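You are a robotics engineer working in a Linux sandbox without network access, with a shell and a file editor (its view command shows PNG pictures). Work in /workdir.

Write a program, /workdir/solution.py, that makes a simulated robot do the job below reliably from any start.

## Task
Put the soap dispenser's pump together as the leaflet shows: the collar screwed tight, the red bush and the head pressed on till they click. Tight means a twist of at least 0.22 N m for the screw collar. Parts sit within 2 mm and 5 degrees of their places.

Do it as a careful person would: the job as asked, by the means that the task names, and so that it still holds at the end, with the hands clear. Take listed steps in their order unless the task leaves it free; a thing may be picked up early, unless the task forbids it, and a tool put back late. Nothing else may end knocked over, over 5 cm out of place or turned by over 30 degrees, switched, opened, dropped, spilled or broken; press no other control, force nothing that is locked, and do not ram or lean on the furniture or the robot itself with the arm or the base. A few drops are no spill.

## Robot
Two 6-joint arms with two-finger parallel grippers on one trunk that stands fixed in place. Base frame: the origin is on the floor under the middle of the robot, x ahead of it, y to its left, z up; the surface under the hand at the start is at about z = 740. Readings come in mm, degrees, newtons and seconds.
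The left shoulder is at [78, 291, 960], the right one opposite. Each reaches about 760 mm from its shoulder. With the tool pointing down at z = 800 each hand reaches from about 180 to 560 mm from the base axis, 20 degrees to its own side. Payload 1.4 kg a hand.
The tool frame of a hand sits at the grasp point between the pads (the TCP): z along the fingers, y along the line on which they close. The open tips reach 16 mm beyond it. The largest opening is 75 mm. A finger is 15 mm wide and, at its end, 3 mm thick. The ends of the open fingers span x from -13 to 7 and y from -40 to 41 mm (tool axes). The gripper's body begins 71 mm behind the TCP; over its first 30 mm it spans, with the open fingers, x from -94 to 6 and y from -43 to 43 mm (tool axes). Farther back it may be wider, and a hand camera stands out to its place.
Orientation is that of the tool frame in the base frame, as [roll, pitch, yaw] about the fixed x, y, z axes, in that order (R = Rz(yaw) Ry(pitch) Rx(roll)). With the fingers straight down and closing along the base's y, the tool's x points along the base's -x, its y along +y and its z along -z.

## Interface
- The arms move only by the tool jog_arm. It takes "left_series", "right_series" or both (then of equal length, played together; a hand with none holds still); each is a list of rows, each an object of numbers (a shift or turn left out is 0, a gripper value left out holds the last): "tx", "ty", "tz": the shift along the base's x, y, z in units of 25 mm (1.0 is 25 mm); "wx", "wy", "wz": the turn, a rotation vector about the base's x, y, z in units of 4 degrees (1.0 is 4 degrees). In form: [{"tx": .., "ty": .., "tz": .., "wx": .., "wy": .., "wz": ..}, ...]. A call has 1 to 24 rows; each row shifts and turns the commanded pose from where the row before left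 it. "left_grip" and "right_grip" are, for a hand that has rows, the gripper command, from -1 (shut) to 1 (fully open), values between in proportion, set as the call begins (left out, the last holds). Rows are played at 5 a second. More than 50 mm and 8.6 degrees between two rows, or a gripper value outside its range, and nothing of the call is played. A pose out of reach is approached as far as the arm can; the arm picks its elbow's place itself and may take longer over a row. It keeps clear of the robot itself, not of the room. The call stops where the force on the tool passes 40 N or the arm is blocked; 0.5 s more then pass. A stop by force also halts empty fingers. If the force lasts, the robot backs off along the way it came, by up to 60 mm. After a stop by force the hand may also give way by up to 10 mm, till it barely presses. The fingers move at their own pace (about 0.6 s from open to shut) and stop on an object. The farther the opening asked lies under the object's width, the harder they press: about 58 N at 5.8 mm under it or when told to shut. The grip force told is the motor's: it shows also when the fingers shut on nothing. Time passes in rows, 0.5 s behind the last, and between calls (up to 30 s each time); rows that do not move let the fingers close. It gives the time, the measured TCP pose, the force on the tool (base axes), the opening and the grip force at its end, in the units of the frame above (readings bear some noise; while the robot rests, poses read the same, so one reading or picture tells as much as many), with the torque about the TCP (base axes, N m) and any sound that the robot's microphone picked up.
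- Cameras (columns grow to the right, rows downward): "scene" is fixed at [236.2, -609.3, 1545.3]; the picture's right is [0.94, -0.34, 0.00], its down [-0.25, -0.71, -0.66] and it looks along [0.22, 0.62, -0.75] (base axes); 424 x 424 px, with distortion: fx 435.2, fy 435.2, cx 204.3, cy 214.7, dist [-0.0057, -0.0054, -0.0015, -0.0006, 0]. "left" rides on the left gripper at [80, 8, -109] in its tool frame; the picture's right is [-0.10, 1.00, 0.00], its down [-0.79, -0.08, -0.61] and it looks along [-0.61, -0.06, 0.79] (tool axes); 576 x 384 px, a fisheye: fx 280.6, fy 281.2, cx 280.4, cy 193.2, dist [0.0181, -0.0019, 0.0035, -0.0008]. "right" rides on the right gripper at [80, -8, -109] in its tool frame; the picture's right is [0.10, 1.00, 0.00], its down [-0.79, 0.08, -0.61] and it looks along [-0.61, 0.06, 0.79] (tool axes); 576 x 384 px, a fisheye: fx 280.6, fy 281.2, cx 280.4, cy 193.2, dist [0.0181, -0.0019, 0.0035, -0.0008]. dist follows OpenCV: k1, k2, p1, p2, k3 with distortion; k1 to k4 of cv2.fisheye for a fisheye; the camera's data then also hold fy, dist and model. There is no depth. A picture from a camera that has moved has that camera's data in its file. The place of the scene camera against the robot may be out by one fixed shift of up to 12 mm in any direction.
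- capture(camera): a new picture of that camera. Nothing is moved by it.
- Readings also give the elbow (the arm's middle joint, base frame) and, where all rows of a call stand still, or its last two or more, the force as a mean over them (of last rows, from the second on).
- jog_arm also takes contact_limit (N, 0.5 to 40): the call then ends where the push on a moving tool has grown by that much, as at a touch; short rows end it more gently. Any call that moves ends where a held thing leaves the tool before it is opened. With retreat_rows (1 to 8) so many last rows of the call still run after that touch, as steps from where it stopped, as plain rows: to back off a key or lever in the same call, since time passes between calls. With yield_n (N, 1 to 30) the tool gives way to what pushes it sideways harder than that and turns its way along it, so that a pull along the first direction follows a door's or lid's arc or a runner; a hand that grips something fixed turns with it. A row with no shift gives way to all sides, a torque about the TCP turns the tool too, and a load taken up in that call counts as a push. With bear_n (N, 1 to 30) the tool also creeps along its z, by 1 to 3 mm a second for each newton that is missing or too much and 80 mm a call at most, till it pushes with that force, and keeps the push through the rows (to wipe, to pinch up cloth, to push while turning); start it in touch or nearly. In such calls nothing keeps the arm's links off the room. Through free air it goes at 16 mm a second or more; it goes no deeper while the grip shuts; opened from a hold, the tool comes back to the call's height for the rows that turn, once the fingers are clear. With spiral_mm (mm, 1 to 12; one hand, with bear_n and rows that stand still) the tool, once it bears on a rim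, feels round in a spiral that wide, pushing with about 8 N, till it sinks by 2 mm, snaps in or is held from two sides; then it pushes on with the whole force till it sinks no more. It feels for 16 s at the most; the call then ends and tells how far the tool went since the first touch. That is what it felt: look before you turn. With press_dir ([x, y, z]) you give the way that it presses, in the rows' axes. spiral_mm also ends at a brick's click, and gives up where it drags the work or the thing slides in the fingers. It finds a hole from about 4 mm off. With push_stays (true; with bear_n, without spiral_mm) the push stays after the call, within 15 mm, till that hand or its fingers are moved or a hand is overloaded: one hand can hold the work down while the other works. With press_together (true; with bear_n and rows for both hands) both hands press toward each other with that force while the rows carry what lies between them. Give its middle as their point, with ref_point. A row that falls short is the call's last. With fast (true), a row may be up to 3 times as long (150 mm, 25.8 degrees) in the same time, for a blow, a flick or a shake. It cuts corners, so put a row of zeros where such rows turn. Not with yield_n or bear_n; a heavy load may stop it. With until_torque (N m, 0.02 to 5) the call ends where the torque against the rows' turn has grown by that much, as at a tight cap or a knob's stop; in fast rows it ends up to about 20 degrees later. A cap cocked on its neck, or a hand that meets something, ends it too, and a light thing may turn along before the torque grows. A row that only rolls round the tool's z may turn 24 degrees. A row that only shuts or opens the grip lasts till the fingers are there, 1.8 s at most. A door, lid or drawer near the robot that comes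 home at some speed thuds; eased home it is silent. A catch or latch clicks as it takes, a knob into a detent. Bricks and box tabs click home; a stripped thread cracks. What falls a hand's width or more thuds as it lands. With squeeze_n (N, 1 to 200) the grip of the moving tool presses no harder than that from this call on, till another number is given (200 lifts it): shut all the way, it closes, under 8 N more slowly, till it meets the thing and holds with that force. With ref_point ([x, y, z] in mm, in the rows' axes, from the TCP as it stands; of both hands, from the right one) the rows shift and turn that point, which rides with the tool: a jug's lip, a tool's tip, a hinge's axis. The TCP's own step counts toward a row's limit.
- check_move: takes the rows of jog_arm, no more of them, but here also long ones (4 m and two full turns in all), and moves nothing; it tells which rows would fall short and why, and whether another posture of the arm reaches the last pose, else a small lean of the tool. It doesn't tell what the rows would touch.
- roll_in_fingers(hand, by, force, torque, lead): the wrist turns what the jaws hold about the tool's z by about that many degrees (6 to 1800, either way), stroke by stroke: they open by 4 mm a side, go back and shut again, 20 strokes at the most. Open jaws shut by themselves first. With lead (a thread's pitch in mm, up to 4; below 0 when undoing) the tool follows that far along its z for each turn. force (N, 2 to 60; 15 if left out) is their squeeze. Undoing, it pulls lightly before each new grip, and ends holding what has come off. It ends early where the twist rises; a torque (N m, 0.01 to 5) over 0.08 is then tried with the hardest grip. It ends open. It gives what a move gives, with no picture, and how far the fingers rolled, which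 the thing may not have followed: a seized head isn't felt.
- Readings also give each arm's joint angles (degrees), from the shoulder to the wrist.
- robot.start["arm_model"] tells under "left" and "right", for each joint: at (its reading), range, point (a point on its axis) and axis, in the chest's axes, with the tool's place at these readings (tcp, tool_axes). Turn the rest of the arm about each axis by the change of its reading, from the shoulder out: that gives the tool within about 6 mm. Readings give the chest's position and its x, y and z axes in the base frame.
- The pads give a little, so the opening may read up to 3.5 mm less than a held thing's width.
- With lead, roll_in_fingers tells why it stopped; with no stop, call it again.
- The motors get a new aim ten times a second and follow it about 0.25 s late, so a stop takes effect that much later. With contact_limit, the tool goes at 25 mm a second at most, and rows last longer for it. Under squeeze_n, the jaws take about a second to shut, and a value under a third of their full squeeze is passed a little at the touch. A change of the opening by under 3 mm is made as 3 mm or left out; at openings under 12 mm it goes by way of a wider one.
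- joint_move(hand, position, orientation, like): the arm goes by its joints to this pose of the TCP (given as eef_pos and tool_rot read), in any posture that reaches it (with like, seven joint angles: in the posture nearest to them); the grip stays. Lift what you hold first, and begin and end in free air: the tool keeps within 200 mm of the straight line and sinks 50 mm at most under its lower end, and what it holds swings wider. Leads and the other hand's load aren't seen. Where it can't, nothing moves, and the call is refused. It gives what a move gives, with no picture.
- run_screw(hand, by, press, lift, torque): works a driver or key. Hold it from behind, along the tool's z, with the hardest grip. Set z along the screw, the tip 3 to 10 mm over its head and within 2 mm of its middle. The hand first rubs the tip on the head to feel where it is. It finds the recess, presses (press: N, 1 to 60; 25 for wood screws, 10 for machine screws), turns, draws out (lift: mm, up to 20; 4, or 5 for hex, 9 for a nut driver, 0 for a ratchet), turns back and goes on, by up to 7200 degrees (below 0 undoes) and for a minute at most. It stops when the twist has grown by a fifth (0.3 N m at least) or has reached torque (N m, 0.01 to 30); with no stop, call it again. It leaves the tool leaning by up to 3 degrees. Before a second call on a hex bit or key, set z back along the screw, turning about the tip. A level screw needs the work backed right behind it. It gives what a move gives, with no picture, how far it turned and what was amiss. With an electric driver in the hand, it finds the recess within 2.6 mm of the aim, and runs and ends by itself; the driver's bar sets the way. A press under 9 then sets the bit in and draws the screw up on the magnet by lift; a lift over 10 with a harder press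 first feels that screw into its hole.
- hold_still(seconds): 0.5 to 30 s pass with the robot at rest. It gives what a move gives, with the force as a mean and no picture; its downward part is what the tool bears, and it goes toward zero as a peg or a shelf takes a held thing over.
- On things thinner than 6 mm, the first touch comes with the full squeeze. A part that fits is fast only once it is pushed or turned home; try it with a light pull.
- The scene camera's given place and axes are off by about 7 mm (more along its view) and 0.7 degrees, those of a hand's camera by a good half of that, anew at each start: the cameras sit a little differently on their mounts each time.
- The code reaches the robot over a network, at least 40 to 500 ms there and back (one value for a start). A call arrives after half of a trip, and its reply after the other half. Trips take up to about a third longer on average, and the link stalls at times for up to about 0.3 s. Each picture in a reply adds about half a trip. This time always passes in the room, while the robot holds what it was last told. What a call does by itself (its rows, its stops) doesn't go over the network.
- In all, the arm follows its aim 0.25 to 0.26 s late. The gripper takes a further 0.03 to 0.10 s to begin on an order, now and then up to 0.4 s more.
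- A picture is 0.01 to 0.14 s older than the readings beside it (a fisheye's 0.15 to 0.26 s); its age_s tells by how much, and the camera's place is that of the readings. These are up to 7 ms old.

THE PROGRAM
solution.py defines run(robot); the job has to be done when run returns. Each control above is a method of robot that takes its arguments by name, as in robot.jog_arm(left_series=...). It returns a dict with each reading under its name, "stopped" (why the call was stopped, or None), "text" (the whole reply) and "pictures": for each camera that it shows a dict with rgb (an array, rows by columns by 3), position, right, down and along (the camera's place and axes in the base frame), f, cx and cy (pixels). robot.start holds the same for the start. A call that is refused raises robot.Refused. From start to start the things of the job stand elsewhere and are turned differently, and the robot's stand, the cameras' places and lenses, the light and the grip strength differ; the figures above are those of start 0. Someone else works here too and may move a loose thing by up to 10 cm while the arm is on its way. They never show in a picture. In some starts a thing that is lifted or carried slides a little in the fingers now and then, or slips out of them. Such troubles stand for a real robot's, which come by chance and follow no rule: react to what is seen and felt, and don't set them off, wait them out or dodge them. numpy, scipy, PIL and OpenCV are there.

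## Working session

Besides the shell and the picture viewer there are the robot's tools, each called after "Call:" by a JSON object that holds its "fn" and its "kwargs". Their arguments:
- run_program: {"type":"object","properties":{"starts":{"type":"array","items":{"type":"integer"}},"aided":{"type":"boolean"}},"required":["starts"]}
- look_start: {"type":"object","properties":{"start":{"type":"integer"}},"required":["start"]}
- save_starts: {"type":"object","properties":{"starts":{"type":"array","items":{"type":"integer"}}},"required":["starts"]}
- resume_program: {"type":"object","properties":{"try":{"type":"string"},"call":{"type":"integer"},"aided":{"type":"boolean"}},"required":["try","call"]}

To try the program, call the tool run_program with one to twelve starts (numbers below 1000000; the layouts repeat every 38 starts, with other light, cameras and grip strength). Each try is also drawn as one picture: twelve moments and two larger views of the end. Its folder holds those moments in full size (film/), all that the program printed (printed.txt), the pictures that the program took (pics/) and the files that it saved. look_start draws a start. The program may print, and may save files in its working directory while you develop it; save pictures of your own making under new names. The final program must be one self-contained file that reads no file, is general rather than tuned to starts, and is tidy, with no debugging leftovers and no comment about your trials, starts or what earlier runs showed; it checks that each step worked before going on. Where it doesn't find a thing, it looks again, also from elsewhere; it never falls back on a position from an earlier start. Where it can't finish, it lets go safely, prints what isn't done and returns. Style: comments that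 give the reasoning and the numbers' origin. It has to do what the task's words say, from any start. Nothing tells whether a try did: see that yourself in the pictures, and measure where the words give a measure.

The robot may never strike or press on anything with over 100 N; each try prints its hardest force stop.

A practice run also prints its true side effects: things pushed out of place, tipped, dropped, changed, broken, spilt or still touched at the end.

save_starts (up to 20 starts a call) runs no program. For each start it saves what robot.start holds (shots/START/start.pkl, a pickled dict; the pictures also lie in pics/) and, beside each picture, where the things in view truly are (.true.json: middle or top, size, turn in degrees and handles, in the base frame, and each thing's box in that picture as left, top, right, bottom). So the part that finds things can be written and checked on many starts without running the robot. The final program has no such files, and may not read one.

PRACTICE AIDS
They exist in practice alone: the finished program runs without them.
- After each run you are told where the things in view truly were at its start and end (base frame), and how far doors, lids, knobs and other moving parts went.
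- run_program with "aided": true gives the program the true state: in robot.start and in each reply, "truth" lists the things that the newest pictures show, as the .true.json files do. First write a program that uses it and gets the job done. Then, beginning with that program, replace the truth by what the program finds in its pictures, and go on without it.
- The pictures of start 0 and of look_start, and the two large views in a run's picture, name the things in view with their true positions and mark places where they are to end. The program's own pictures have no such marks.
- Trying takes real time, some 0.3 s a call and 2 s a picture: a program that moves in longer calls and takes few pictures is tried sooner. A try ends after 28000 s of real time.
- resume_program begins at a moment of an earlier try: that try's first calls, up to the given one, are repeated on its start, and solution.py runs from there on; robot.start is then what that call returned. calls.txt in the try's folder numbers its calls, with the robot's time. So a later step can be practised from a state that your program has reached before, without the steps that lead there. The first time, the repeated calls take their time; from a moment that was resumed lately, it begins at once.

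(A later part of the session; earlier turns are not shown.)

```bash
cd /workdir && cat src/a_geometry.py src/b_solids.py src/c_parts.py
```

```text
import collections
import copy

import cv2
import numpy as np
from scipy.sparse.csgraph import dijkstra
from scipy.spatial import ConvexHull
from scipy.spatial.distance import cdist
from scipy.spatial.transform import Rotation

# ======================================================================================
# Geometry.  Millimetres and degrees throughout; a pose is a 4 x 4 matrix.
# ======================================================================================

EX, EY, EZ = np.eye(3)


def norm(v):
    return np.sqrt(np.einsum('...i,...i', v, v))


def unit(v):
    return v / (norm(v)[..., None] + 1e-12)


def turn(vector):
    """Rotation matrix of a rotation vector."""
    return cv2.Rodrigues(np.radians(np.asarray(vector, float)))[0]


def turn_vector(R):
    """Rotation vector of a rotation matrix (OpenCV's own rounds small turns to zero)."""
    sine = np.array([R[2, 1] - R[1, 2], R[0, 2] - R[2, 0], R[1, 0] - R[0, 1]]) / 2
    cosine = (np.trace(R) - 1) / 2
    if cosine < -0.9:
        return np.degrees(cv2.Rodrigues(np.ascontiguousarray(R))[0].ravel())
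    return unit(sine) * np.degrees(np.arctan2(norm(sine), cosine))


def angle(a, b):
    return np.degrees(np.arctan2(norm(np.cross(a, b)), np.sum(a * b, -1)))


def swing(a, b):
    """The least rotation that takes direction a to direction b."""
    axis = np.cross(a, b)
    if norm(axis) < 1e-9:
        axis = np.cross(a, EX if abs(a[0]) < 0.9 else EY)
    return turn(unit(axis) * angle(a, b))


def pose(place=(0, 0, 0), R=np.eye(3)):
    T = np.eye(4)
    T[:3, :3], T[:3, 3] = R, place
    return T


def inverse(T):
    return pose(-T[:3, :3].T @ T[:3, 3], T[:3, :3].T)


def carry(T, points):
    return np.asarray(points, float) @ T[:3, :3].T + T[:3, 3]


def nudge(T, step):
    """T after a small step (shift, rotation vector) in its own axes."""
    return T @ pose(step[:3], turn(step[3:]))


def gap(A, B):
    """The step that nudges A to B."""
    D = inverse(A) @ B
    return np.r_[D[:3, 3], turn_vector(D[:3, :3])]


def shifted(T, shift):
    return pose(shift) @ T


def slopes(function, size, h=1e-3):
    """Jacobian at zero of a function of `size` numbers."""
    at_zero = function(np.zeros(size))
    return np.array([function(h * e) - at_zero for e in np.eye(size)]).T / h


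# ======================================================================================
# Solids: what a body of known shape looks like from a given eye, and what it hides.
# ======================================================================================

# An outline is a table with one row per point: its place, the edge's direction, the way
# out of the body (zero on a crease, which has the body on both sides), and the length of
# edge that the point stands for.
PLACE, ALONG, OUTWARD, LENGTH = slice(0, 3), slice(3, 6), slice(6, 9), 9
SKIN = 0.3          # a sight line has to go this deep into a body to count as blocked


class Solid:
    """Subclasses give `edges` (place, direction, the two face normals, length, convexity), and
    a ball that holds the body (`middle`, `extent`)."""

    def sharp_outline(self, eye):
        place, along, first, second, length, convex = self.edges
        sight = eye - place
        faces = np.sum(first * sight, 1) > 0, np.sum(second * sight, 1) > 0
        rim = (faces[0] ^ faces[1]) & convex
        crease = faces[0] & faces[1] & (np.sum(first * second, 1) < 0.8)
        return np.c_[place, along, (first + second) * rim[:, None], length][rim | crease]

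    def outline(self, eye):
        return self.sharp_outline(eye)


class Round(Solid):
    """A body turned about z.  The profile (radius, height) runs counter-clockwise."""

    CELLS = 8       # cells per mm of the table that says what lies inside

    def __init__(self, colour, profile, at=(0, 0, 0)):
        self.colour, self.at = colour, np.array(at, float)
        self.profile = V = np.array(profile, float)
        self.sides = np.roll(V, -1, 0) - V
        self.normals = unit(self.sides[:, ::-1] * [1, -1])
        self.low, self.high, self.radius = V[:, 1].min(), V[:, 1].max(), V[:, 0].max()
        rows = []
        for i, (r, z) in enumerate(V):
            count = int(2 * np.pi * r / 0.6)
            a = (np.arange(count) + 0.5) * 2 * np.pi / max(count, 1)
            out, one = np.c_[np.cos(a), np.sin(a), 0 * a], np.ones(count)
            m, n = self.normals[i - 1], self.normals[i]
            rows.append((self.at + r * out + z * EZ, np.cross(EZ, out), m[0] * out + m[1] * EZ,
                         n[0] * out + n[1] * EZ, 0.6 * one, (m[0] * n[1] > m[1] * n[0]) & (one > 0)))
        self.edges = [np.concatenate(column) for column in zip(*rows)]
        self.middle = self.at + (self.low + self.high) / 2 * EZ
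        self.extent = np.hypot(self.radius, (self.high - self.low) / 2)
        cells = np.zeros((int((self.high - self.low + 2) * self.CELLS),
                          int((self.radius + 1) * self.CELLS)), np.uint8)
        corners = (V - [0, self.low - 1]) * self.CELLS * 16
        cv2.fillPoly(cells, [corners.round().astype(np.int32)], 1, shift=4)
        self.cells = cv2.erode(cells, np.ones((2 * round(SKIN * self.CELLS) + 1,) * 2, np.uint8)) > 0

    def outline(self, eye):
        """The sharp edges, and the two lines where the sight grazes each outer wall."""
        rows = [self.sharp_outline(eye)]
        e = eye - self.at
        for (r, z), side, n in zip(self.profile, self.sides, self.normals):
            cosine = (r - n[1] * (e[2] - z) / n[0]) / (norm(e[:2]) + 1e-9) if n[0] > 1e-3 else 2
            if abs(cosine) >= 1:
                continue
            count = max(1, int(norm(side) / 0.6))
            share = (np.arange(count)[:, None] + 0.5) / count
            for a in np.arctan2(e[1], e[0]) + np.arccos(cosine) * np.array([1, -1]):
                out = np.array([np.cos(a), np.sin(a), 0])
                along = side[0] * out + side[1] * EZ
                rest = np.r_[unit(along), n[0] * out + n[1] * EZ, norm(side) / count]
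                rows.append(np.c_[self.at + r * out + z * EZ + share * along, np.tile(rest, (count, 1))])
        return np.vstack(rows)

    def blocks(self, points, eye):
        """Which of the points this body hides: the sight lines are walked through its hull."""
        P, D = points - self.at, unit(eye - points)
        a, b = np.sum(D[:, :2] ** 2, 1) + 1e-9, np.sum(P[:, :2] * D[:, :2], 1)
        root = np.sqrt(np.maximum(b * b - a * (np.sum(P[:, :2] ** 2, 1) - self.radius ** 2), 0))
        ends = np.sort((np.array([[self.low], [self.high]]) - P[:, 2]) / (D[:, 2] + 1e-9), 0)
        near = np.maximum(np.maximum((-b - root) / a, ends[0]), 0)
        far = np.minimum(np.minimum((root - b) / a, ends[1]), norm(eye - points))
        hit = far > near
        if hit.any():
            span = (far - near)[hit]
            steps = near[hit, None] + span[:, None] * np.linspace(0, 1, int(span.max() / 0.8) + 3)
            Q = P[hit, None] + D[hit, None] * steps[..., None]
            i = ((Q[..., 2] - self.low + 1) * self.CELLS + 0.5).astype(int)
            j = (np.hypot(Q[..., 0], Q[..., 1]) * self.CELLS + 0.5).astype(int)
            hit[hit] = self.cells[i, j].any(1)
        return hit

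    def distance(self, points):
        P = points - self.at
        d = np.c_[norm(P[:, :2]), P[:, 2]][:, None] - self.profile
        share = np.clip(np.sum(d * self.sides, 2) / np.sum(self.sides ** 2, 1), 0, 1)
        return norm(d - share[..., None] * self.sides).min(1)


class Block(Solid):
    """The convex hull of some corners."""

    def __init__(self, colour, corners, spacing=1.0):
        self.colour, self.corners = colour, np.array(corners, float)
        self.middle = self.corners.mean(0)
        self.extent = norm(self.corners - self.middle).max()
        hull = ConvexHull(self.corners)
        self.planes = np.unique(hull.equations.round(6), axis=0)
        rows = []
        for i, (triangle, neighbours) in enumerate(zip(hull.simplices, hull.neighbors)):
            for k, j in enumerate(neighbours):
                first, second = hull.equations[[i, j], :3]
                if i < j and first @ second < 0.9999:
                    a, b = self.corners[np.delete(triangle, k)]
                    count = max(1, int(norm(b - a) / spacing))
                    share = (np.arange(count)[:, None] + 0.5) / count
                    rest = unit(b - a), first, second, norm(b - a) / count, True
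                    rows.append([a + share * (b - a)] + [np.repeat([v], count, 0) for v in rest])
        self.edges = [np.concatenate(column) for column in zip(*rows)]

    def blocks(self, points, eye):
        start = points @ self.planes[:, :3].T + self.planes[:, 3] + SKIN
        end = self.planes[:, :3] @ eye + self.planes[:, 3] + SKIN
        crossing = start / (start - end + 1e-12)
        enters = np.where(start > 0, np.where(end > 0, 2, crossing), 0).max(1)
        leaves = np.where((start <= 0) & (end > 0), crossing, 1).min(1)
        return enters < leaves

    def distance(self, points):
        return (points @ self.planes[:, :3].T + self.planes[:, 3]).max(-1)


def box(colour, xs, ys, zs, spacing=1.0):
    return Block(colour, [(x, y, z) for x in xs for y in ys for z in zs], spacing)


def cup(colour, outer, inner, low, high, at=(0, 0, 0)):
    return Round(colour, [(inner, low), (outer, low), (outer, high), (inner, high)], at)


def hidden(points, eye, bodies):
    """Which points the bodies [(solids, pose)] hide from the eye."""
    out = np.zeros(len(points), bool)
    for solids, T in bodies:
        back = inverse(T)
        P, e = carry(back, points), carry(back, eye)
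        sight = unit(P - e)
        for solid in solids:
            near = ~out & (norm(np.cross(sight, solid.middle - e)) < solid.extent)
            if near.any():
                out[near] = solid.blocks(P[near], e)
    return out


# ======================================================================================
# The things of the job.
# ======================================================================================
DIM = dict(
    ring=dict(R=16.4, H=9.9, zf=5.9, rs=12.9, c=0.8, zc=2., ri=11.3),
    barrel=dict(R=16, H=80.2, r=10.8, ri=8.75, z1=68.7, z2=71.8, c=2.1, zc=4.),
    tube=dict(R=8.1, H=70, z=60, r=3, ri=6.5),
    ball=dict(R=6),
    spring=dict(R=8.0, H=36),
    piston=dict(R=8.25, H=66.8, z=12.1, r=4.7, c=.3, ct=1.0),
    bush=dict(R=10.6, H=15, z=5.8, rs=8.2, ri=5.1, c=.9, zc=2., rb=6.3, zi=9.),
    collar=dict(R=20.6, H=22.5, ri=11.7, t=2.1),
    head=dict(R=15.9, H=24.5, z=15.3, zc=11.7, r=8, L=41.2, w0=6.6, w1=3.55, a0=17.8, a1=17.4, b0=22.8, b1=22.6),
    bottle=dict(R=30, H=142, z1=105.7, z2=124.2, r=16.5, ri=13.25, l1=34.2, l2=89.2, c=2.),
    long=dict(L=160, W=44.2, rs=7, rp=11.8, hp=20, rr=16.3, hr=19.6, rg=5.3, hg=25.6),
    short=dict(L=128, W=44.2, rb=13.7, ra=5, ha=18, rg=4.4, hg=31.4, rh=11.3, hh=20),
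)
def make(name, **over):
    p = type('P', (), {**DIM[name], **over})
    if name == 'ring':
        return [Round('orange', [(p.ri, 0), (p.rs - p.c, 0), (p.rs, p.zc), (p.rs, p.zf), (p.R, p.zf), (p.R, p.H), (p.ri, p.H)])]
    if name == 'barrel':
        return [Round('white', [(4, 0), (p.r - p.c, 0), (p.r, p.zc), (p.r, p.z1), (p.R, p.z1), (p.R, p.z2), (p.r, p.z2), (p.r, p.H), (p.ri, p.H), (p.ri, 6), (4, 2)])]
    if name == 'tube':
        return [Round('yellow', [(0, 0), (p.r, 0), (p.r, p.z), (p.R, p.z), (p.R, p.H), (p.ri, p.H), (2, p.H - 6), (0, p.H - 6)])]
    if name == 'ball':
        return [Round('blue', [(p.R * np.sin(a), p.R * (1 - np.cos(a))) for a in np.linspace(0, np.pi, 19)])]
    if name == 'spring':
        return [Round('steel', [(0, 0), (p.R, 0), (p.R, p.H), (0, p.H)])]
    if name == 'piston':
        return [Round('grey', [(0, 0), (p.R - p.c, 0), (p.R, p.c), (p.R, p.z - p.c), (p.R - p.c, p.z), (p.r, p.z), (p.r, p.H - p.ct), (p.r - p.ct, p.H), (0, p.H)])]
    if name == 'bush':
        return [Round('crimson', [(p.rb, 0), (p.rs - p.c, 0), (p.rs, p.zc), (p.rs, p.z), (p.R, p.z), (p.R, p.H), (p.ri, p.H), (p.ri, p.zi)])]
    if name == 'collar':
        return [Round('teal', [(17.5, 0), (p.R, 0), (p.R, p.H), (p.ri, p.H), (p.ri, p.H - p.t), (17.5, p.H - p.t)])]
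    if name == 'head':
        return [Round('teal', [(5, 0), (p.r, 0), (p.r, p.zc), (p.R, p.z), (p.R, p.H), (0, p.H), (0, 12), (5, 12)]),
                Block('teal', [(y, s * w, z) for s in (1, -1) for w, y, z in ((p.w0, 13, p.a0), (p.w0, 13, p.b0), (p.w1, p.L, p.a1), (p.w1, p.L, p.b1))])]
    if name == 'bottle':
        return [Round('green', [(0, 0), (p.R - p.c, 0), (p.R, p.c), (p.R, p.l1), (0, p.l1)]),
                Round('teal', [(0, p.l1), (p.R + .1, p.l1), (p.R + .1, p.l2), (0, p.l2)]),
                Round('green', [(0, p.l2), (p.R, p.l2), (p.R, p.z1), (p.r, p.z2), (p.r, p.H), (p.ri, p.H), (p.ri, 100), (0, 100)])]
    if name == 'long':
        return [box('wood', (-p.L, p.L), (-p.W, p.W), (0, 12), 2), cup('wood', p.rs, 4, 12, 74, (128, 0, 0)), cup('wood', p.rp, p.rp - 2.5, 12, p.hp, (64, 0, 0)),
                cup('wood', p.rr, p.rr - 2.5, 12, p.hr), cup('wood', p.rg, 0, 12, p.hg, (-64, 0, 0))]
    if name == 'short':
        return [box('wood', (-p.L, p.L), (-p.W, p.W), (0, 12), 2), cup('wood', p.rb, p.rb - 2.5, 12, 62, (-96, 0, 0)), cup('wood', p.ra, p.ra - 2, 12, p.ha, (-32, 0, 0)),
                cup('wood', p.rg, 0, 12, p.hg, (32, 0, 0)), cup('wood', p.rh, p.rh - 2.5, 12, p.hh, (96, 0, 0))]
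SHAPES = {name: make(name) for name in DIM}
SHAPES['leaflet'] = [Block('white', [(x, y, z) for y in (-210, 210) for x, z in ((0, 0), (193, 0), (133, 265))], 4)]


def gripper(opening):
    """The fingers (a tip and a root each) and, last, the body behind them, in the tool's frame.
    A section gives z, the edge towards the camera and the far edge (x), inner and outer face (y)."""
    sections = [(15.1, 6.9, -5.9, -0.1, 2.6), (-12.9, 7.9, -29.6, 0.7, 6.8), (-58, 9.5, -67.8, 2.1, 23.7)]
    rings = [[(near, inner, z), (near, outer, z), (far, inner, z), (far, inner + 2, z)]
             for z, near, far, inner, outer in sections]
    fingers = [Block('black', (np.array(a + b) + [0, opening / 2, 0]) * [1, side, 1])
               for a, b in zip(rings, rings[1:]) for side in (1, -1)]
    reach = max(45, opening / 2 + 26)
    return fingers + [box('black', (-94, 11), (-reach, reach), (-130, -53), 20)]
```

```bash
cd /workdir && cat src/d_view.py src/e_belief.py
```

```text
# ======================================================================================
# Pictures, and fitting a known shape to one.
# ======================================================================================

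# Colours as the hand cameras see them beside the grey table: hue, its play, and the least
# saturation; for the pale and dark ones, the range of brightness (the table has 100).
HUES = {'crimson': (1, 4, 0.55), 'orange': (10.5, 4, 0.55), 'wood': (33, 5, 0.35),
        'yellow': (45.5, 4.5, 0.35), 'teal': (184, 14, 0.22), 'blue': (223, 12, 0.4)}
GREYS = {'green': (30, 300), 'white': (50, 300), 'grey': (25, 70), 'black': (1, 48)}


def ramp(x, zero, one):
    return np.clip((x - zero) / (one - zero), 0, 1)


def disc(size):
    return cv2.getStructuringElement(cv2.MORPH_ELLIPSE, (size, size))


class View:
    """A hand camera's picture, scaled so that the grey table reads 100 in every channel."""

    def __init__(self, picture, table_grey):
        self.rgb = (picture['rgb'] * (100 / np.asarray(table_grey))).astype(np.float32)
        self.focal = np.array([picture['f'], picture['fy']])
        self.centre = np.array([picture['cx'], picture['cy']])
        self.bend = np.r_[np.asarray(picture['dist'])[::-1], 1]
        self.soft = cv2.GaussianBlur(self.rgb, (0, 0), 0.8)
        self.light = self.rgb.mean(2)
        self.chroma = self.rgb @ np.exp(2j * np.pi * np.arange(3) / 3) / (self.light + 8)
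        self.maps = {}

    def pixel(self, points):
        off = norm(points[..., :2]) + 1e-9
        theta = np.arctan2(off, points[..., 2])
        scale = theta * np.polyval(self.bend, theta ** 2) / off
        return self.centre + self.focal * points[..., :2] * scale[..., None]

    def ray(self, pixels):
        m = (np.asarray(pixels, float) - self.centre) / self.focal
        theta = bent = norm(m) + 1e-9
        for _ in range(5):
            theta = bent / np.polyval(self.bend, theta ** 2)
        return np.concatenate([m * (np.sin(theta) / bent)[..., None], np.cos(theta)[..., None]], -1)

    def shows(self, pixels, border=4):
        """Inside the frame and the lens's circle."""
        size = np.array(self.rgb.shape[1::-1])
        return (((pixels > border) & (pixels < size - 1 - border)).all(-1)
                & (norm(pixels - self.centre) < 285 - border))

    def wires(self):
        """The spring mirrors its surroundings and has no colour of its own.  This gives a view
        that is bright wherever the picture is full of lines under five pixels wide."""
        if 'wires' not in self.maps:
            light = np.log(self.soft.mean(2) + 25)
            thin = cv2.morphologyEx(light, cv2.MORPH_CLOSE, disc(5)) - cv2.morphologyEx(light, cv2.MORPH_OPEN, disc(5))
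            busy = cv2.GaussianBlur(cv2.morphologyEx(ramp(thin, 0.02, 0.07), cv2.MORPH_CLOSE, disc(7)), (0, 0), 1.0)
            view = self.maps['wires'] = copy.copy(self)
            view.rgb = view.soft = np.dstack([40 * busy] * 3)
            view.maps = {'steel': busy, 'wires': view}
        return self.maps['wires']

    def likeness(self, colour):
        """For each pixel, 0 to 1: how well it matches a colour, in light or in shade."""
        if colour not in self.maps:
            strength = np.abs(self.chroma)
            if colour in HUES:
                hue, play, least = HUES[colour]
                turned = self.chroma * np.exp(-1j * np.radians(hue))
                like = (ramp(turned.real, 0.55 * least, least)
                        * ramp(np.abs(np.angle(turned, deg=True)), 1.7 * play, play))
            else:
                # Warm and cool light shift greys along the hue of 38 degrees; green lies across that.
                green = (self.chroma * np.exp(-1j * np.radians(128))).real
                dark, bright = GREYS[colour]
                like = (ramp(self.light, 0.7 * dark, dark) * ramp(self.light, 1.3 * bright, bright)
                        * ramp(strength, 0.35, 0.22)
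                        * (ramp(green, 0.03, 0.07) if colour == 'green' else ramp(green, 0.1, 0.06)))
            self.maps[colour] = like.astype(np.float32)
        return self.maps[colour]


def sample(image, pixels, how=cv2.INTER_LINEAR):
    return cv2.remap(image, pixels.astype(np.float32), None, how, borderMode=cv2.BORDER_REPLICATE)


def square(steps):
    return np.stack(np.meshgrid(steps, steps, indexing='ij'), -1).reshape(-1, 2)


def on_rim(rows):
    return norm(rows[:, OUTWARD]) > 0


class Outline:
    """The points of a body's outline that a view shows, about `spacing` pixels apart.
    T is the body's pose and `others` lists (solids, pose), all in the camera's frame.
    `trusted` picks the rows of the outline to use."""

    def __init__(self, view, solids, T, others=(), spacing=2.0, trusted=None):
        eye = inverse(T)[:3, 3]
        parts = [solid.outline(eye) for solid in solids]
        rows = np.vstack(parts)
        colours = np.repeat([solid.colour for solid in solids], [len(part) for part in parts])
        P = carry(T, rows[:, PLACE])
        length = rows[:, LENGTH] * norm(np.cross(rows[:, ALONG] @ T[:3, :3].T, unit(P)))
        covered = np.cumsum(length / norm(P) * view.focal[0] * (1 if trusted is None else trusted(rows)))
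        self.spacing = max(spacing, covered[-1] * spacing / 1200)       # long outlines are thinned
        keep = np.diff((covered / self.spacing).astype(int), prepend=0) > 0
        keep[keep] = ~hidden(P[keep], np.zeros(3), [(solids, T)])
        self.whole = keep.sum()
        keep[keep] = view.shows(view.pixel(P[keep])) & ~hidden(P[keep], np.zeros(3), others)
        self.view, self.rows, self.colours = view, rows[keep], colours[keep]
        self.on_rim = on_rim(self.rows)
        self.count = keep.sum()

    def project(self, T):
        """Pixels, their normals (out of the body), and how a nudge of T moves them that way."""
        view, local, R = self.view, self.rows[:, PLACE], T[:3, :3]
        P = carry(T, local)
        pixels = view.pixel(P)
        J = np.stack([view.pixel(P + 1e-3 * axis) - pixels for axis in R.T], -1) * 1e3
        along = unit(np.einsum('nij,nj->ni', J, self.rows[:, ALONG]))
        normals = along[:, ::-1] * [1, -1]
        outward = np.einsum('nij,nj->ni', J, self.rows[:, OUTWARD])
        normals *= np.where(np.sum(normals * outward, 1) < 0, -1, 1)[:, None]
        by_shift = np.einsum('ni,nij->nj', normals, J)
        return pixels, normals, np.c_[by_shift, np.radians(np.cross(local, by_shift))]

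    def likeness(self, pixels):
        """How well the pixels (one row per point) match the colour of each point's solid."""
        out = np.zeros(pixels.shape[:2], np.float32)
        for colour in set(self.colours):
            mine = self.colours == colour
            out[mine] = sample(self.view.likeness(colour), pixels[mine])
        return out

    def edges(self, pixels, normals, reach):
        """Edges in the picture across each point: their offsets, and how much each looks like ours."""
        t = np.arange(-reach - 2, reach + 2.1, 0.5)
        line = pixels[:, None] + normals[:, None] * t[:, None]
        aside = (normals[:, ::-1] * [-1, 1])[:, None]
        rgb = sum(sample(self.view.rgb, line + k * aside, cv2.INTER_CUBIC) for k in (-1, 0, 1)) / 3
        step = norm(rgb[:, 2:] - rgb[:, :-2])
        before, here, after = step[:, 2:-4], step[:, 3:-3], step[:, 4:-2]
        offsets = t[4:-4] + 0.25 * np.clip((before - after) / np.minimum(before - 2 * here + after, -1e-6), -1, 1)
        like = self.likeness(line)
        colour = np.where(self.on_rim[:, None], like[:, :-8], np.minimum(like[:, :-8], like[:, 8:]))
        # Grain gives steps of up to 4 per pixel; a step of 8 counts half.
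        worth = ((here >= before) & (here > after)) * here ** 2 / (here ** 2 + 8 ** 2)
        return offsets, worth * (0.1 + 0.9 * colour)

    def match(self, pixels, normals, shifts, reach=1.2, each=False):
        """For each shift in the picture, how well the outline then lies on edges of its colour,
        give or take `reach` pixels."""
        at, n = pixels[:, None] + shifts, normals[:, None]
        aside = n[..., ::-1] * [-1, 1]
        soft = self.view.soft
        across, along = (norm(sample(soft, at + reach * d) - sample(soft, at - reach * d)) for d in (n, aside))
        colour = 0.1 + 0.9 * self.likeness(at - max(reach, 2) * n)
        score = np.maximum(across - along, 0) / (across + 12) * colour
        return score if each else score.mean(0)

    def search(self, T, reach):
        """The best shift within `reach` pixels."""
        stride = 1 if reach < 14 else 2
        shifts = square(np.arange(-(reach // stride), reach // stride + 1) * stride)
        score = self.match(*self.project(T)[:2], shifts) * (1 - 0.15 * (norm(shifts) / reach) ** 2)
        return shifts[score.argmax()]


def misfit(solid, points, eye):
    """How far errors of the model, blur and shading may lead a fit astray, as a covariance in the
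    body's own axes.  A round body is symmetric about the plane through its axis and the eye, so
    they mostly act within that plane."""
    if not isinstance(solid, Round):
        return spread(0.15, 0.15, 0.15, 0.1, 0.1, 0.1)
    middle = points[:, 2].mean() * EZ
    sight = eye - middle
    side, none = unit(np.cross(EZ, sight)), np.zeros(3)
    modes = np.array([np.r_[0.35 * EZ, none], np.r_[0.012 * sight, none], np.r_[none, 1.0 * side],
                      np.r_[0.1 * side, none], np.r_[none, 0.3 * unit(sight)]]) @ adjoint(pose(middle)).T
    return modes.T @ modes


def discounted(info, pull, slack):
    """A measurement's information and pull, if it bears a further error of covariance `slack`."""
    discount = np.linalg.inv(np.eye(6) + info @ slack)
    return discount @ info, discount @ pull


class Fit:
    """A body's pose in a view, from a guess with covariance `doubt` (in the body's own axes).

    It holds the pose T; what the picture alone says of the nudge from the guess (`info`, `pull`,
    as Belief.learn takes them); the `count` of outline points in sight; the `share` of them that
    lie on an edge; and the `surprise`, in standard deviations, of the pose found."""

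    # Blur and shading move all edges of a body alike, which no number of points averages out:
    # by about this many pixels sideways, downward and out of the body.
    COMMON = np.array([0.15, 0.15, 0.5])
    # The spring's outline is lost in any clutter behind it, and the pale bottle's on the table.
    # So fewer of their points are found, and these less exactly.
    USUAL, COARSE = {'steel': 0.5, 'green': 0.85}, {'steel': 2.5, 'green': 2.0}

    def __init__(self, view, solids, guess, doubt, others=(), trusted=None):
        self.T, self.share, self.count, self.surprise = guess, 0.0, 0, np.inf
        coarse = self.COARSE.get(solids[0].colour, 1)
        if solids[0].colour == 'steel':
            view, trusted = view.wires(), on_rim
        outline = Outline(view, solids, guess, others, 4.0, trusted)
        if outline.count < 4:
            return
        slack = misfit(solids[0], outline.rows[:, PLACE], inverse(guess)[:3, 3]) * coarse ** 2
        doubt = doubt + slack + spread(0.05, 0.05, 0.05, 0.05, 0.05, 0.05)
        prior = np.linalg.inv(doubt)
        _, normals, J = outline.project(guess)
        play = np.sqrt(np.sum(J @ doubt * J, 1).max())
        if play > 1.2:
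            shift = outline.search(guess, int(min(3 * play + 1, 40)))
            left = np.linalg.inv(J.T @ J + prior)
            self.T = nudge(guess, left @ J.T @ (normals @ shift))
            bend = J - normals @ np.linalg.lstsq(normals, J, rcond=None)[0]
            play = np.sqrt(np.sum(bend @ doubt * bend, 1).mean())
        start = np.clip(1.5 * play, 1.2, 5)
        # Each point is drawn to the edges near it; `blur` says how near, and shrinks.
        for k, blur in enumerate([*np.geomspace(start, 0.7, 3 + int(2 * start)), 0.7, 0.7]):
            if k % 3 == 0:
                outline = Outline(view, solids, self.T, others, 2.0, trusted)
                if outline.count < 8:
                    return
            pixels, normals, J = outline.project(self.T)
            offsets, worth = outline.edges(pixels, normals, int(2 * blur + 2))
            worth = worth * np.exp(-0.5 * (offsets / blur) ** 2)
            total = worth.sum(1)
            self.found = total / (total + 0.15)
            misses = np.sum(worth * offsets, 1) / (total + 1e-9) + J @ gap(guess, self.T)
            A = np.c_[J, normals, outline.on_rim]
            weighed = A.T * self.found / (0.5 * coarse) ** 2
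            H, g = weighed @ A, weighed @ misses
            drop = H[:6, 6:] @ np.linalg.inv(H[6:, 6:] + np.diag((self.COMMON * coarse) ** -2))
            self.info, self.pull = H[:6, :6] - drop @ H[6:, :6], g[:6] - drop @ g[6:]
            step = np.linalg.solve(self.info + prior, self.pull)
            self.T = nudge(guess, step)
        self.info, self.pull = discounted(self.info, self.pull, slack)
        self.outline, self.count = outline, outline.count
        self.share = np.average(self.found > 0.5, weights=0.2 + outline.on_rim) / self.USUAL.get(solids[0].colour, 1)
        self.surprise = np.sqrt(step @ prior @ step)

    def closeness(self):
        pixels, normals, _ = self.outline.project(self.T)
        rim = self.outline.on_rim
        return np.average(self.outline.match(pixels, normals, np.zeros((1, 2)), each=True)[:, 0], weights=0.01 + rim)


# ======================================================================================
# The arms' build, and the belief about where everything truly is.
# ======================================================================================

TABLE = 740.0
SIDES = ('left', 'right')
SHOULDERS = {'left': (60, 300, 960), 'right': (60, -300, 960)}
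# From robot.start['arm_model']: for each joint the offset that leads to it, its axis and its
# built-in bend.  The joints are base, shoulder, elbow, wrist pitch, wrist yaw and roll.
LINKS = [((0, 0, 0), 2, 0), ((20, 0, 0), 1, 0), ((0, 0, 264), 1, -13.76),
         ((0, 0, 252.24), 1, 13.76), ((0, 0, 74), 0, 0), ((0, 0, 0), 2, 0)]
TOOL = pose((44, 0, 166.3))
# The joints' ranges, less a few degrees; the elbow is also kept off its straight position.
RANGES = np.array([(-140, 140), (-80, 110), (42, 168), (-84, 84), (-84, 84), (-113, 113)])
MOUNTS = {'left': pose((80, 8, -109), turn((-28.50, -31.35, 91.73))),
          'right': pose((80, -8, -109), turn((-30.61, -27.72, 81.03)))}
# Half the slack between each motor and its link, measured with the hand cameras.
SLACK = np.array([0.11, 0.025, 0.0, 0.03, 0.085, 0.03])


def links(q):
    """The frames behind the six joints and the tool's frame, from the arm's base.  q may be a stack."""
    T, frames = np.eye(4), []
    for j, (offset, axis, bend) in enumerate(LINKS):
        a, u, v = np.radians(q[..., j] + bend), (axis + 1) % 3, (axis + 2) % 3
        step = np.zeros(q.shape[:-1] + (4, 4)) + pose(offset)
        step[..., u, u] = step[..., v, v] = np.cos(a)
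        step[..., v, u], step[..., u, v] = np.sin(a), -np.sin(a)
        T = T @ step
        frames.append(T)
    return np.stack(frames + [T @ TOOL], -3)


def joints_for(T):
    """The joint angles for tool poses given from the arm's base; NaN where out of reach."""
    R = T[..., :3, :3]
    x, y, z = np.moveaxis(T[..., :3, 3] - R @ TOOL[:3, 3], -1, 0)
    base = np.arctan2(y, x)
    c, s = np.cos(base)[..., None], np.sin(base)[..., None]
    ahead, aside = c * R[..., 0, :] + s * R[..., 1, :], c * R[..., 1, :] - s * R[..., 0, :]
    dip = np.arctan2(ahead[..., 2], R[..., 2, 2]) % (2 * np.pi)
    upper, fore, wrist = (LINKS[j][0][2] for j in (2, 3, 4))
    r, z = np.hypot(x, y) - LINKS[1][0][0] - wrist * np.sin(dip), z - wrist * np.cos(dip)
    cosine = (r * r + z * z - upper ** 2 - fore ** 2) / (2 * upper * fore)
    elbow = np.arccos(np.where(np.abs(cosine) < 1, cosine, np.nan))
    shoulder = np.arctan2(r, z) - np.arctan2(fore * np.sin(elbow), upper + fore * np.cos(elbow))
    q = [base, shoulder, elbow, dip - shoulder - elbow, -np.arcsin(np.clip(aside[..., 2], -1, 1)),
         np.arctan2(aside[..., 0], aside[..., 1])]
    return np.degrees(np.stack(q, -1)) - [bend for _, _, bend in LINKS]


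def adjoint(T):
    """Turns a nudge of the frame T into the same motion as a nudge of the frame T is given in."""
    A = np.kron(np.eye(2), T[:3, :3])
    A[:3, 3:] = np.radians(np.cross(T[:3, 3], T[:3, :3].T).T)
    return A


def joint_levers(q):
    """The nudge of the tool for one degree of each joint."""
    frames = links(q)
    back = inverse(frames[6])
    return np.array([adjoint(back @ frames[j])[:, 3 + LINKS[j][1]] for j in range(6)]).T


def error_terms(q):
    """How an arm's 16 joint errors add to its motors' angles: six fixed offsets, the droop of the
    four loaded joints (as the sine of their link's lean), and six that wander as the arm moves."""
    lean = np.radians(np.cumsum(q[..., 1:4], -1))
    A = np.zeros(q.shape + (16,)) + np.c_[np.eye(6), np.zeros((6, 4)), np.eye(6)]
    A[..., [1, 2, 3], [6, 7, 8]] = np.sin(lean)
    A[..., 4, 9] = -np.sin(np.radians(q[..., 4])) * np.cos(lean[..., 2])
    return A


def spread(*deviations):
    return np.diag(np.square(np.array(deviations, float)))


class Known:
    """A pose T, and by J how it is nudged by an error in each number of the belief."""

    def __init__(self, T, J):
        self.T, self.J = T, J

    def __matmul__(self, other):
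        if isinstance(other, Known):
            return Known(self.T @ other.T, adjoint(inverse(other.T)) @ self.J + other.J)
        return Known(self.T @ other, adjoint(inverse(other)) @ self.J)

    def seen_from(self, other):
        return Known(inverse(other.T), -adjoint(other.T) @ other.J) @ self


class Belief:
    """One Kalman filter over the arms' errors, the cameras' mounts and the things' poses.

    The readings are several millimetres and degrees off, and the parts fit within one; so every
    picture is used to learn the arms along with the things.  A thing's pose is kept in the frame
    that it moves with: the room's, a hand's or another thing's."""

    WANDER = np.array([0.07, 0.05, 0.05, 0.08, 0.08, 0.08])     # what the model leaves unexplained

    def __init__(self, things):
        names = [side + what for side in SIDES for what in (' base', ' mount', ' joints')] + list(things)
        ends = np.cumsum([16 if name.endswith('joints') else 6 for name in names])
        self.slots = {name: slice(a, b) for name, a, b in zip(names, np.r_[0, ends], ends)}
        self.cov = np.zeros((ends[-1], ends[-1]))
        self.values, self.frames = {}, {}
        self.motors, self.slack = {}, {side: np.zeros(6) for side in SIDES}
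        # The deviations are those of the arms and mounts from one setting-up to the next.
        for side in SIDES:
            self.put(side + ' base', pose(SHOULDERS[side]), spread(8, 5, 4, 0.4, 0.9, 0.4))
            self.put(side + ' mount', MOUNTS[side], spread(2.5, 2.5, 5, 0.35, 0.35, 0.35))
            slot = self.slots[side + ' joints']
            self.values[side + ' joints'] = np.r_[np.zeros(6), 0.2, 0.1, 0.3, 0.3, np.zeros(6)]
            self.cov[slot, slot] = spread(0.8, 0.8, 0.8, 2.5, 2.5, 2.5, 0.4, 0.4, 0.4, 0.4, *self.WANDER)

    def fixed(self, T):
        return Known(T, np.zeros((6, len(self.cov))))

    def own(self, name):
        return Known(self.values[name], np.eye(len(self.cov))[self.slots[name]])

    def put(self, name, known, noise, frame='room'):
        """Sets a pose (plain or Known) within a frame, with added noise in its own axes."""
        known, slot = known if isinstance(known, Known) else self.fixed(known), self.slots[name]
        across = known.J @ self.cov
        within = across @ known.J.T + noise
        self.cov[slot], self.cov[:, slot] = across, across.T
        self.cov[slot, slot] = within
        self.values[name], self.frames[name] = known.T, frame

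    def attach(self, name, frame, noise):
        self.put(name, self.where(name).seen_from(self.where(frame)), noise, frame)

    def loosen(self, name, noise):
        self.cov[self.slots[name], self.slots[name]] += noise

    def forget(self, name):
        self.values.pop(name, None)
        self.frames.pop(name, None)

    def true_joints(self, side, q):
        return q + error_terms(q) @ self.values[side + ' joints']

    def where(self, name):
        """The Known pose in the room of a thing, or of a hand's tool."""
        if name == 'room':
            return self.fixed(np.eye(4))
        if name not in SIDES:
            return self.where(self.frames[name]) @ self.own(name)
        q = self.true_joints(name, self.motors[name]) + self.slack[name]
        arm = self.fixed(links(q)[6])
        arm.J[:, self.slots[name + ' joints']] = joint_levers(q) @ error_terms(self.motors[name])
        return self.own(name + ' base') @ arm

    def at(self, name):
        """The same as a plain pose."""
        if name == 'room':
            return np.eye(4)
        if name not in SIDES:
            return self.at(self.frames[name]) @ self.values[name]
        return self.values[name + ' base'] @ links(self.true_joints(name, self.motors[name]) + self.slack[name])[6]

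    def camera(self, side):
        return self.where(side) @ self.own(side + ' mount')

    def doubt(self, known):
        return known.J @ self.cov @ known.J.T

    def learn(self, known, info, pull):
        """Takes in a measured nudge of a Known pose, as its information and information * nudge."""
        gain = self.cov @ known.J.T @ np.linalg.inv(np.eye(6) + info @ self.doubt(known))
        step = gain @ pull
        self.cov = self.cov - gain @ info @ known.J @ self.cov
        self.cov = (self.cov + self.cov.T) / 2
        for name, value in self.values.items():
            mine = step[self.slots[name]]
            self.values[name] = nudge(value, mine) if value.ndim == 2 else value + mine

    def move(self, side, q):
        """Takes in the motors' new angles.  The links trail them by the slack."""
        change = q - self.motors.get(side, q)
        slack = np.clip(self.slack[side] - change, -SLACK, SLACK)
        self.shake(side, 1 - np.exp(-norm(change) / 25), 0.3 * np.abs(slack - self.slack[side]))
        self.motors[side], self.slack[side] = q, slack

    def shake(self, side, share, extra=0.0):
        """Forgets a share of the arm's wandering errors."""
        end = self.slots[side + ' joints'].stop
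        slot, kept = slice(end - 6, end), 1 - share
        self.values[side + ' joints'][-6:] *= kept
        self.cov[slot] *= kept
        self.cov[:, slot] *= kept
        self.cov[slot, slot] += np.diag((1 - kept ** 2) * self.WANDER ** 2 + extra ** 2)
```

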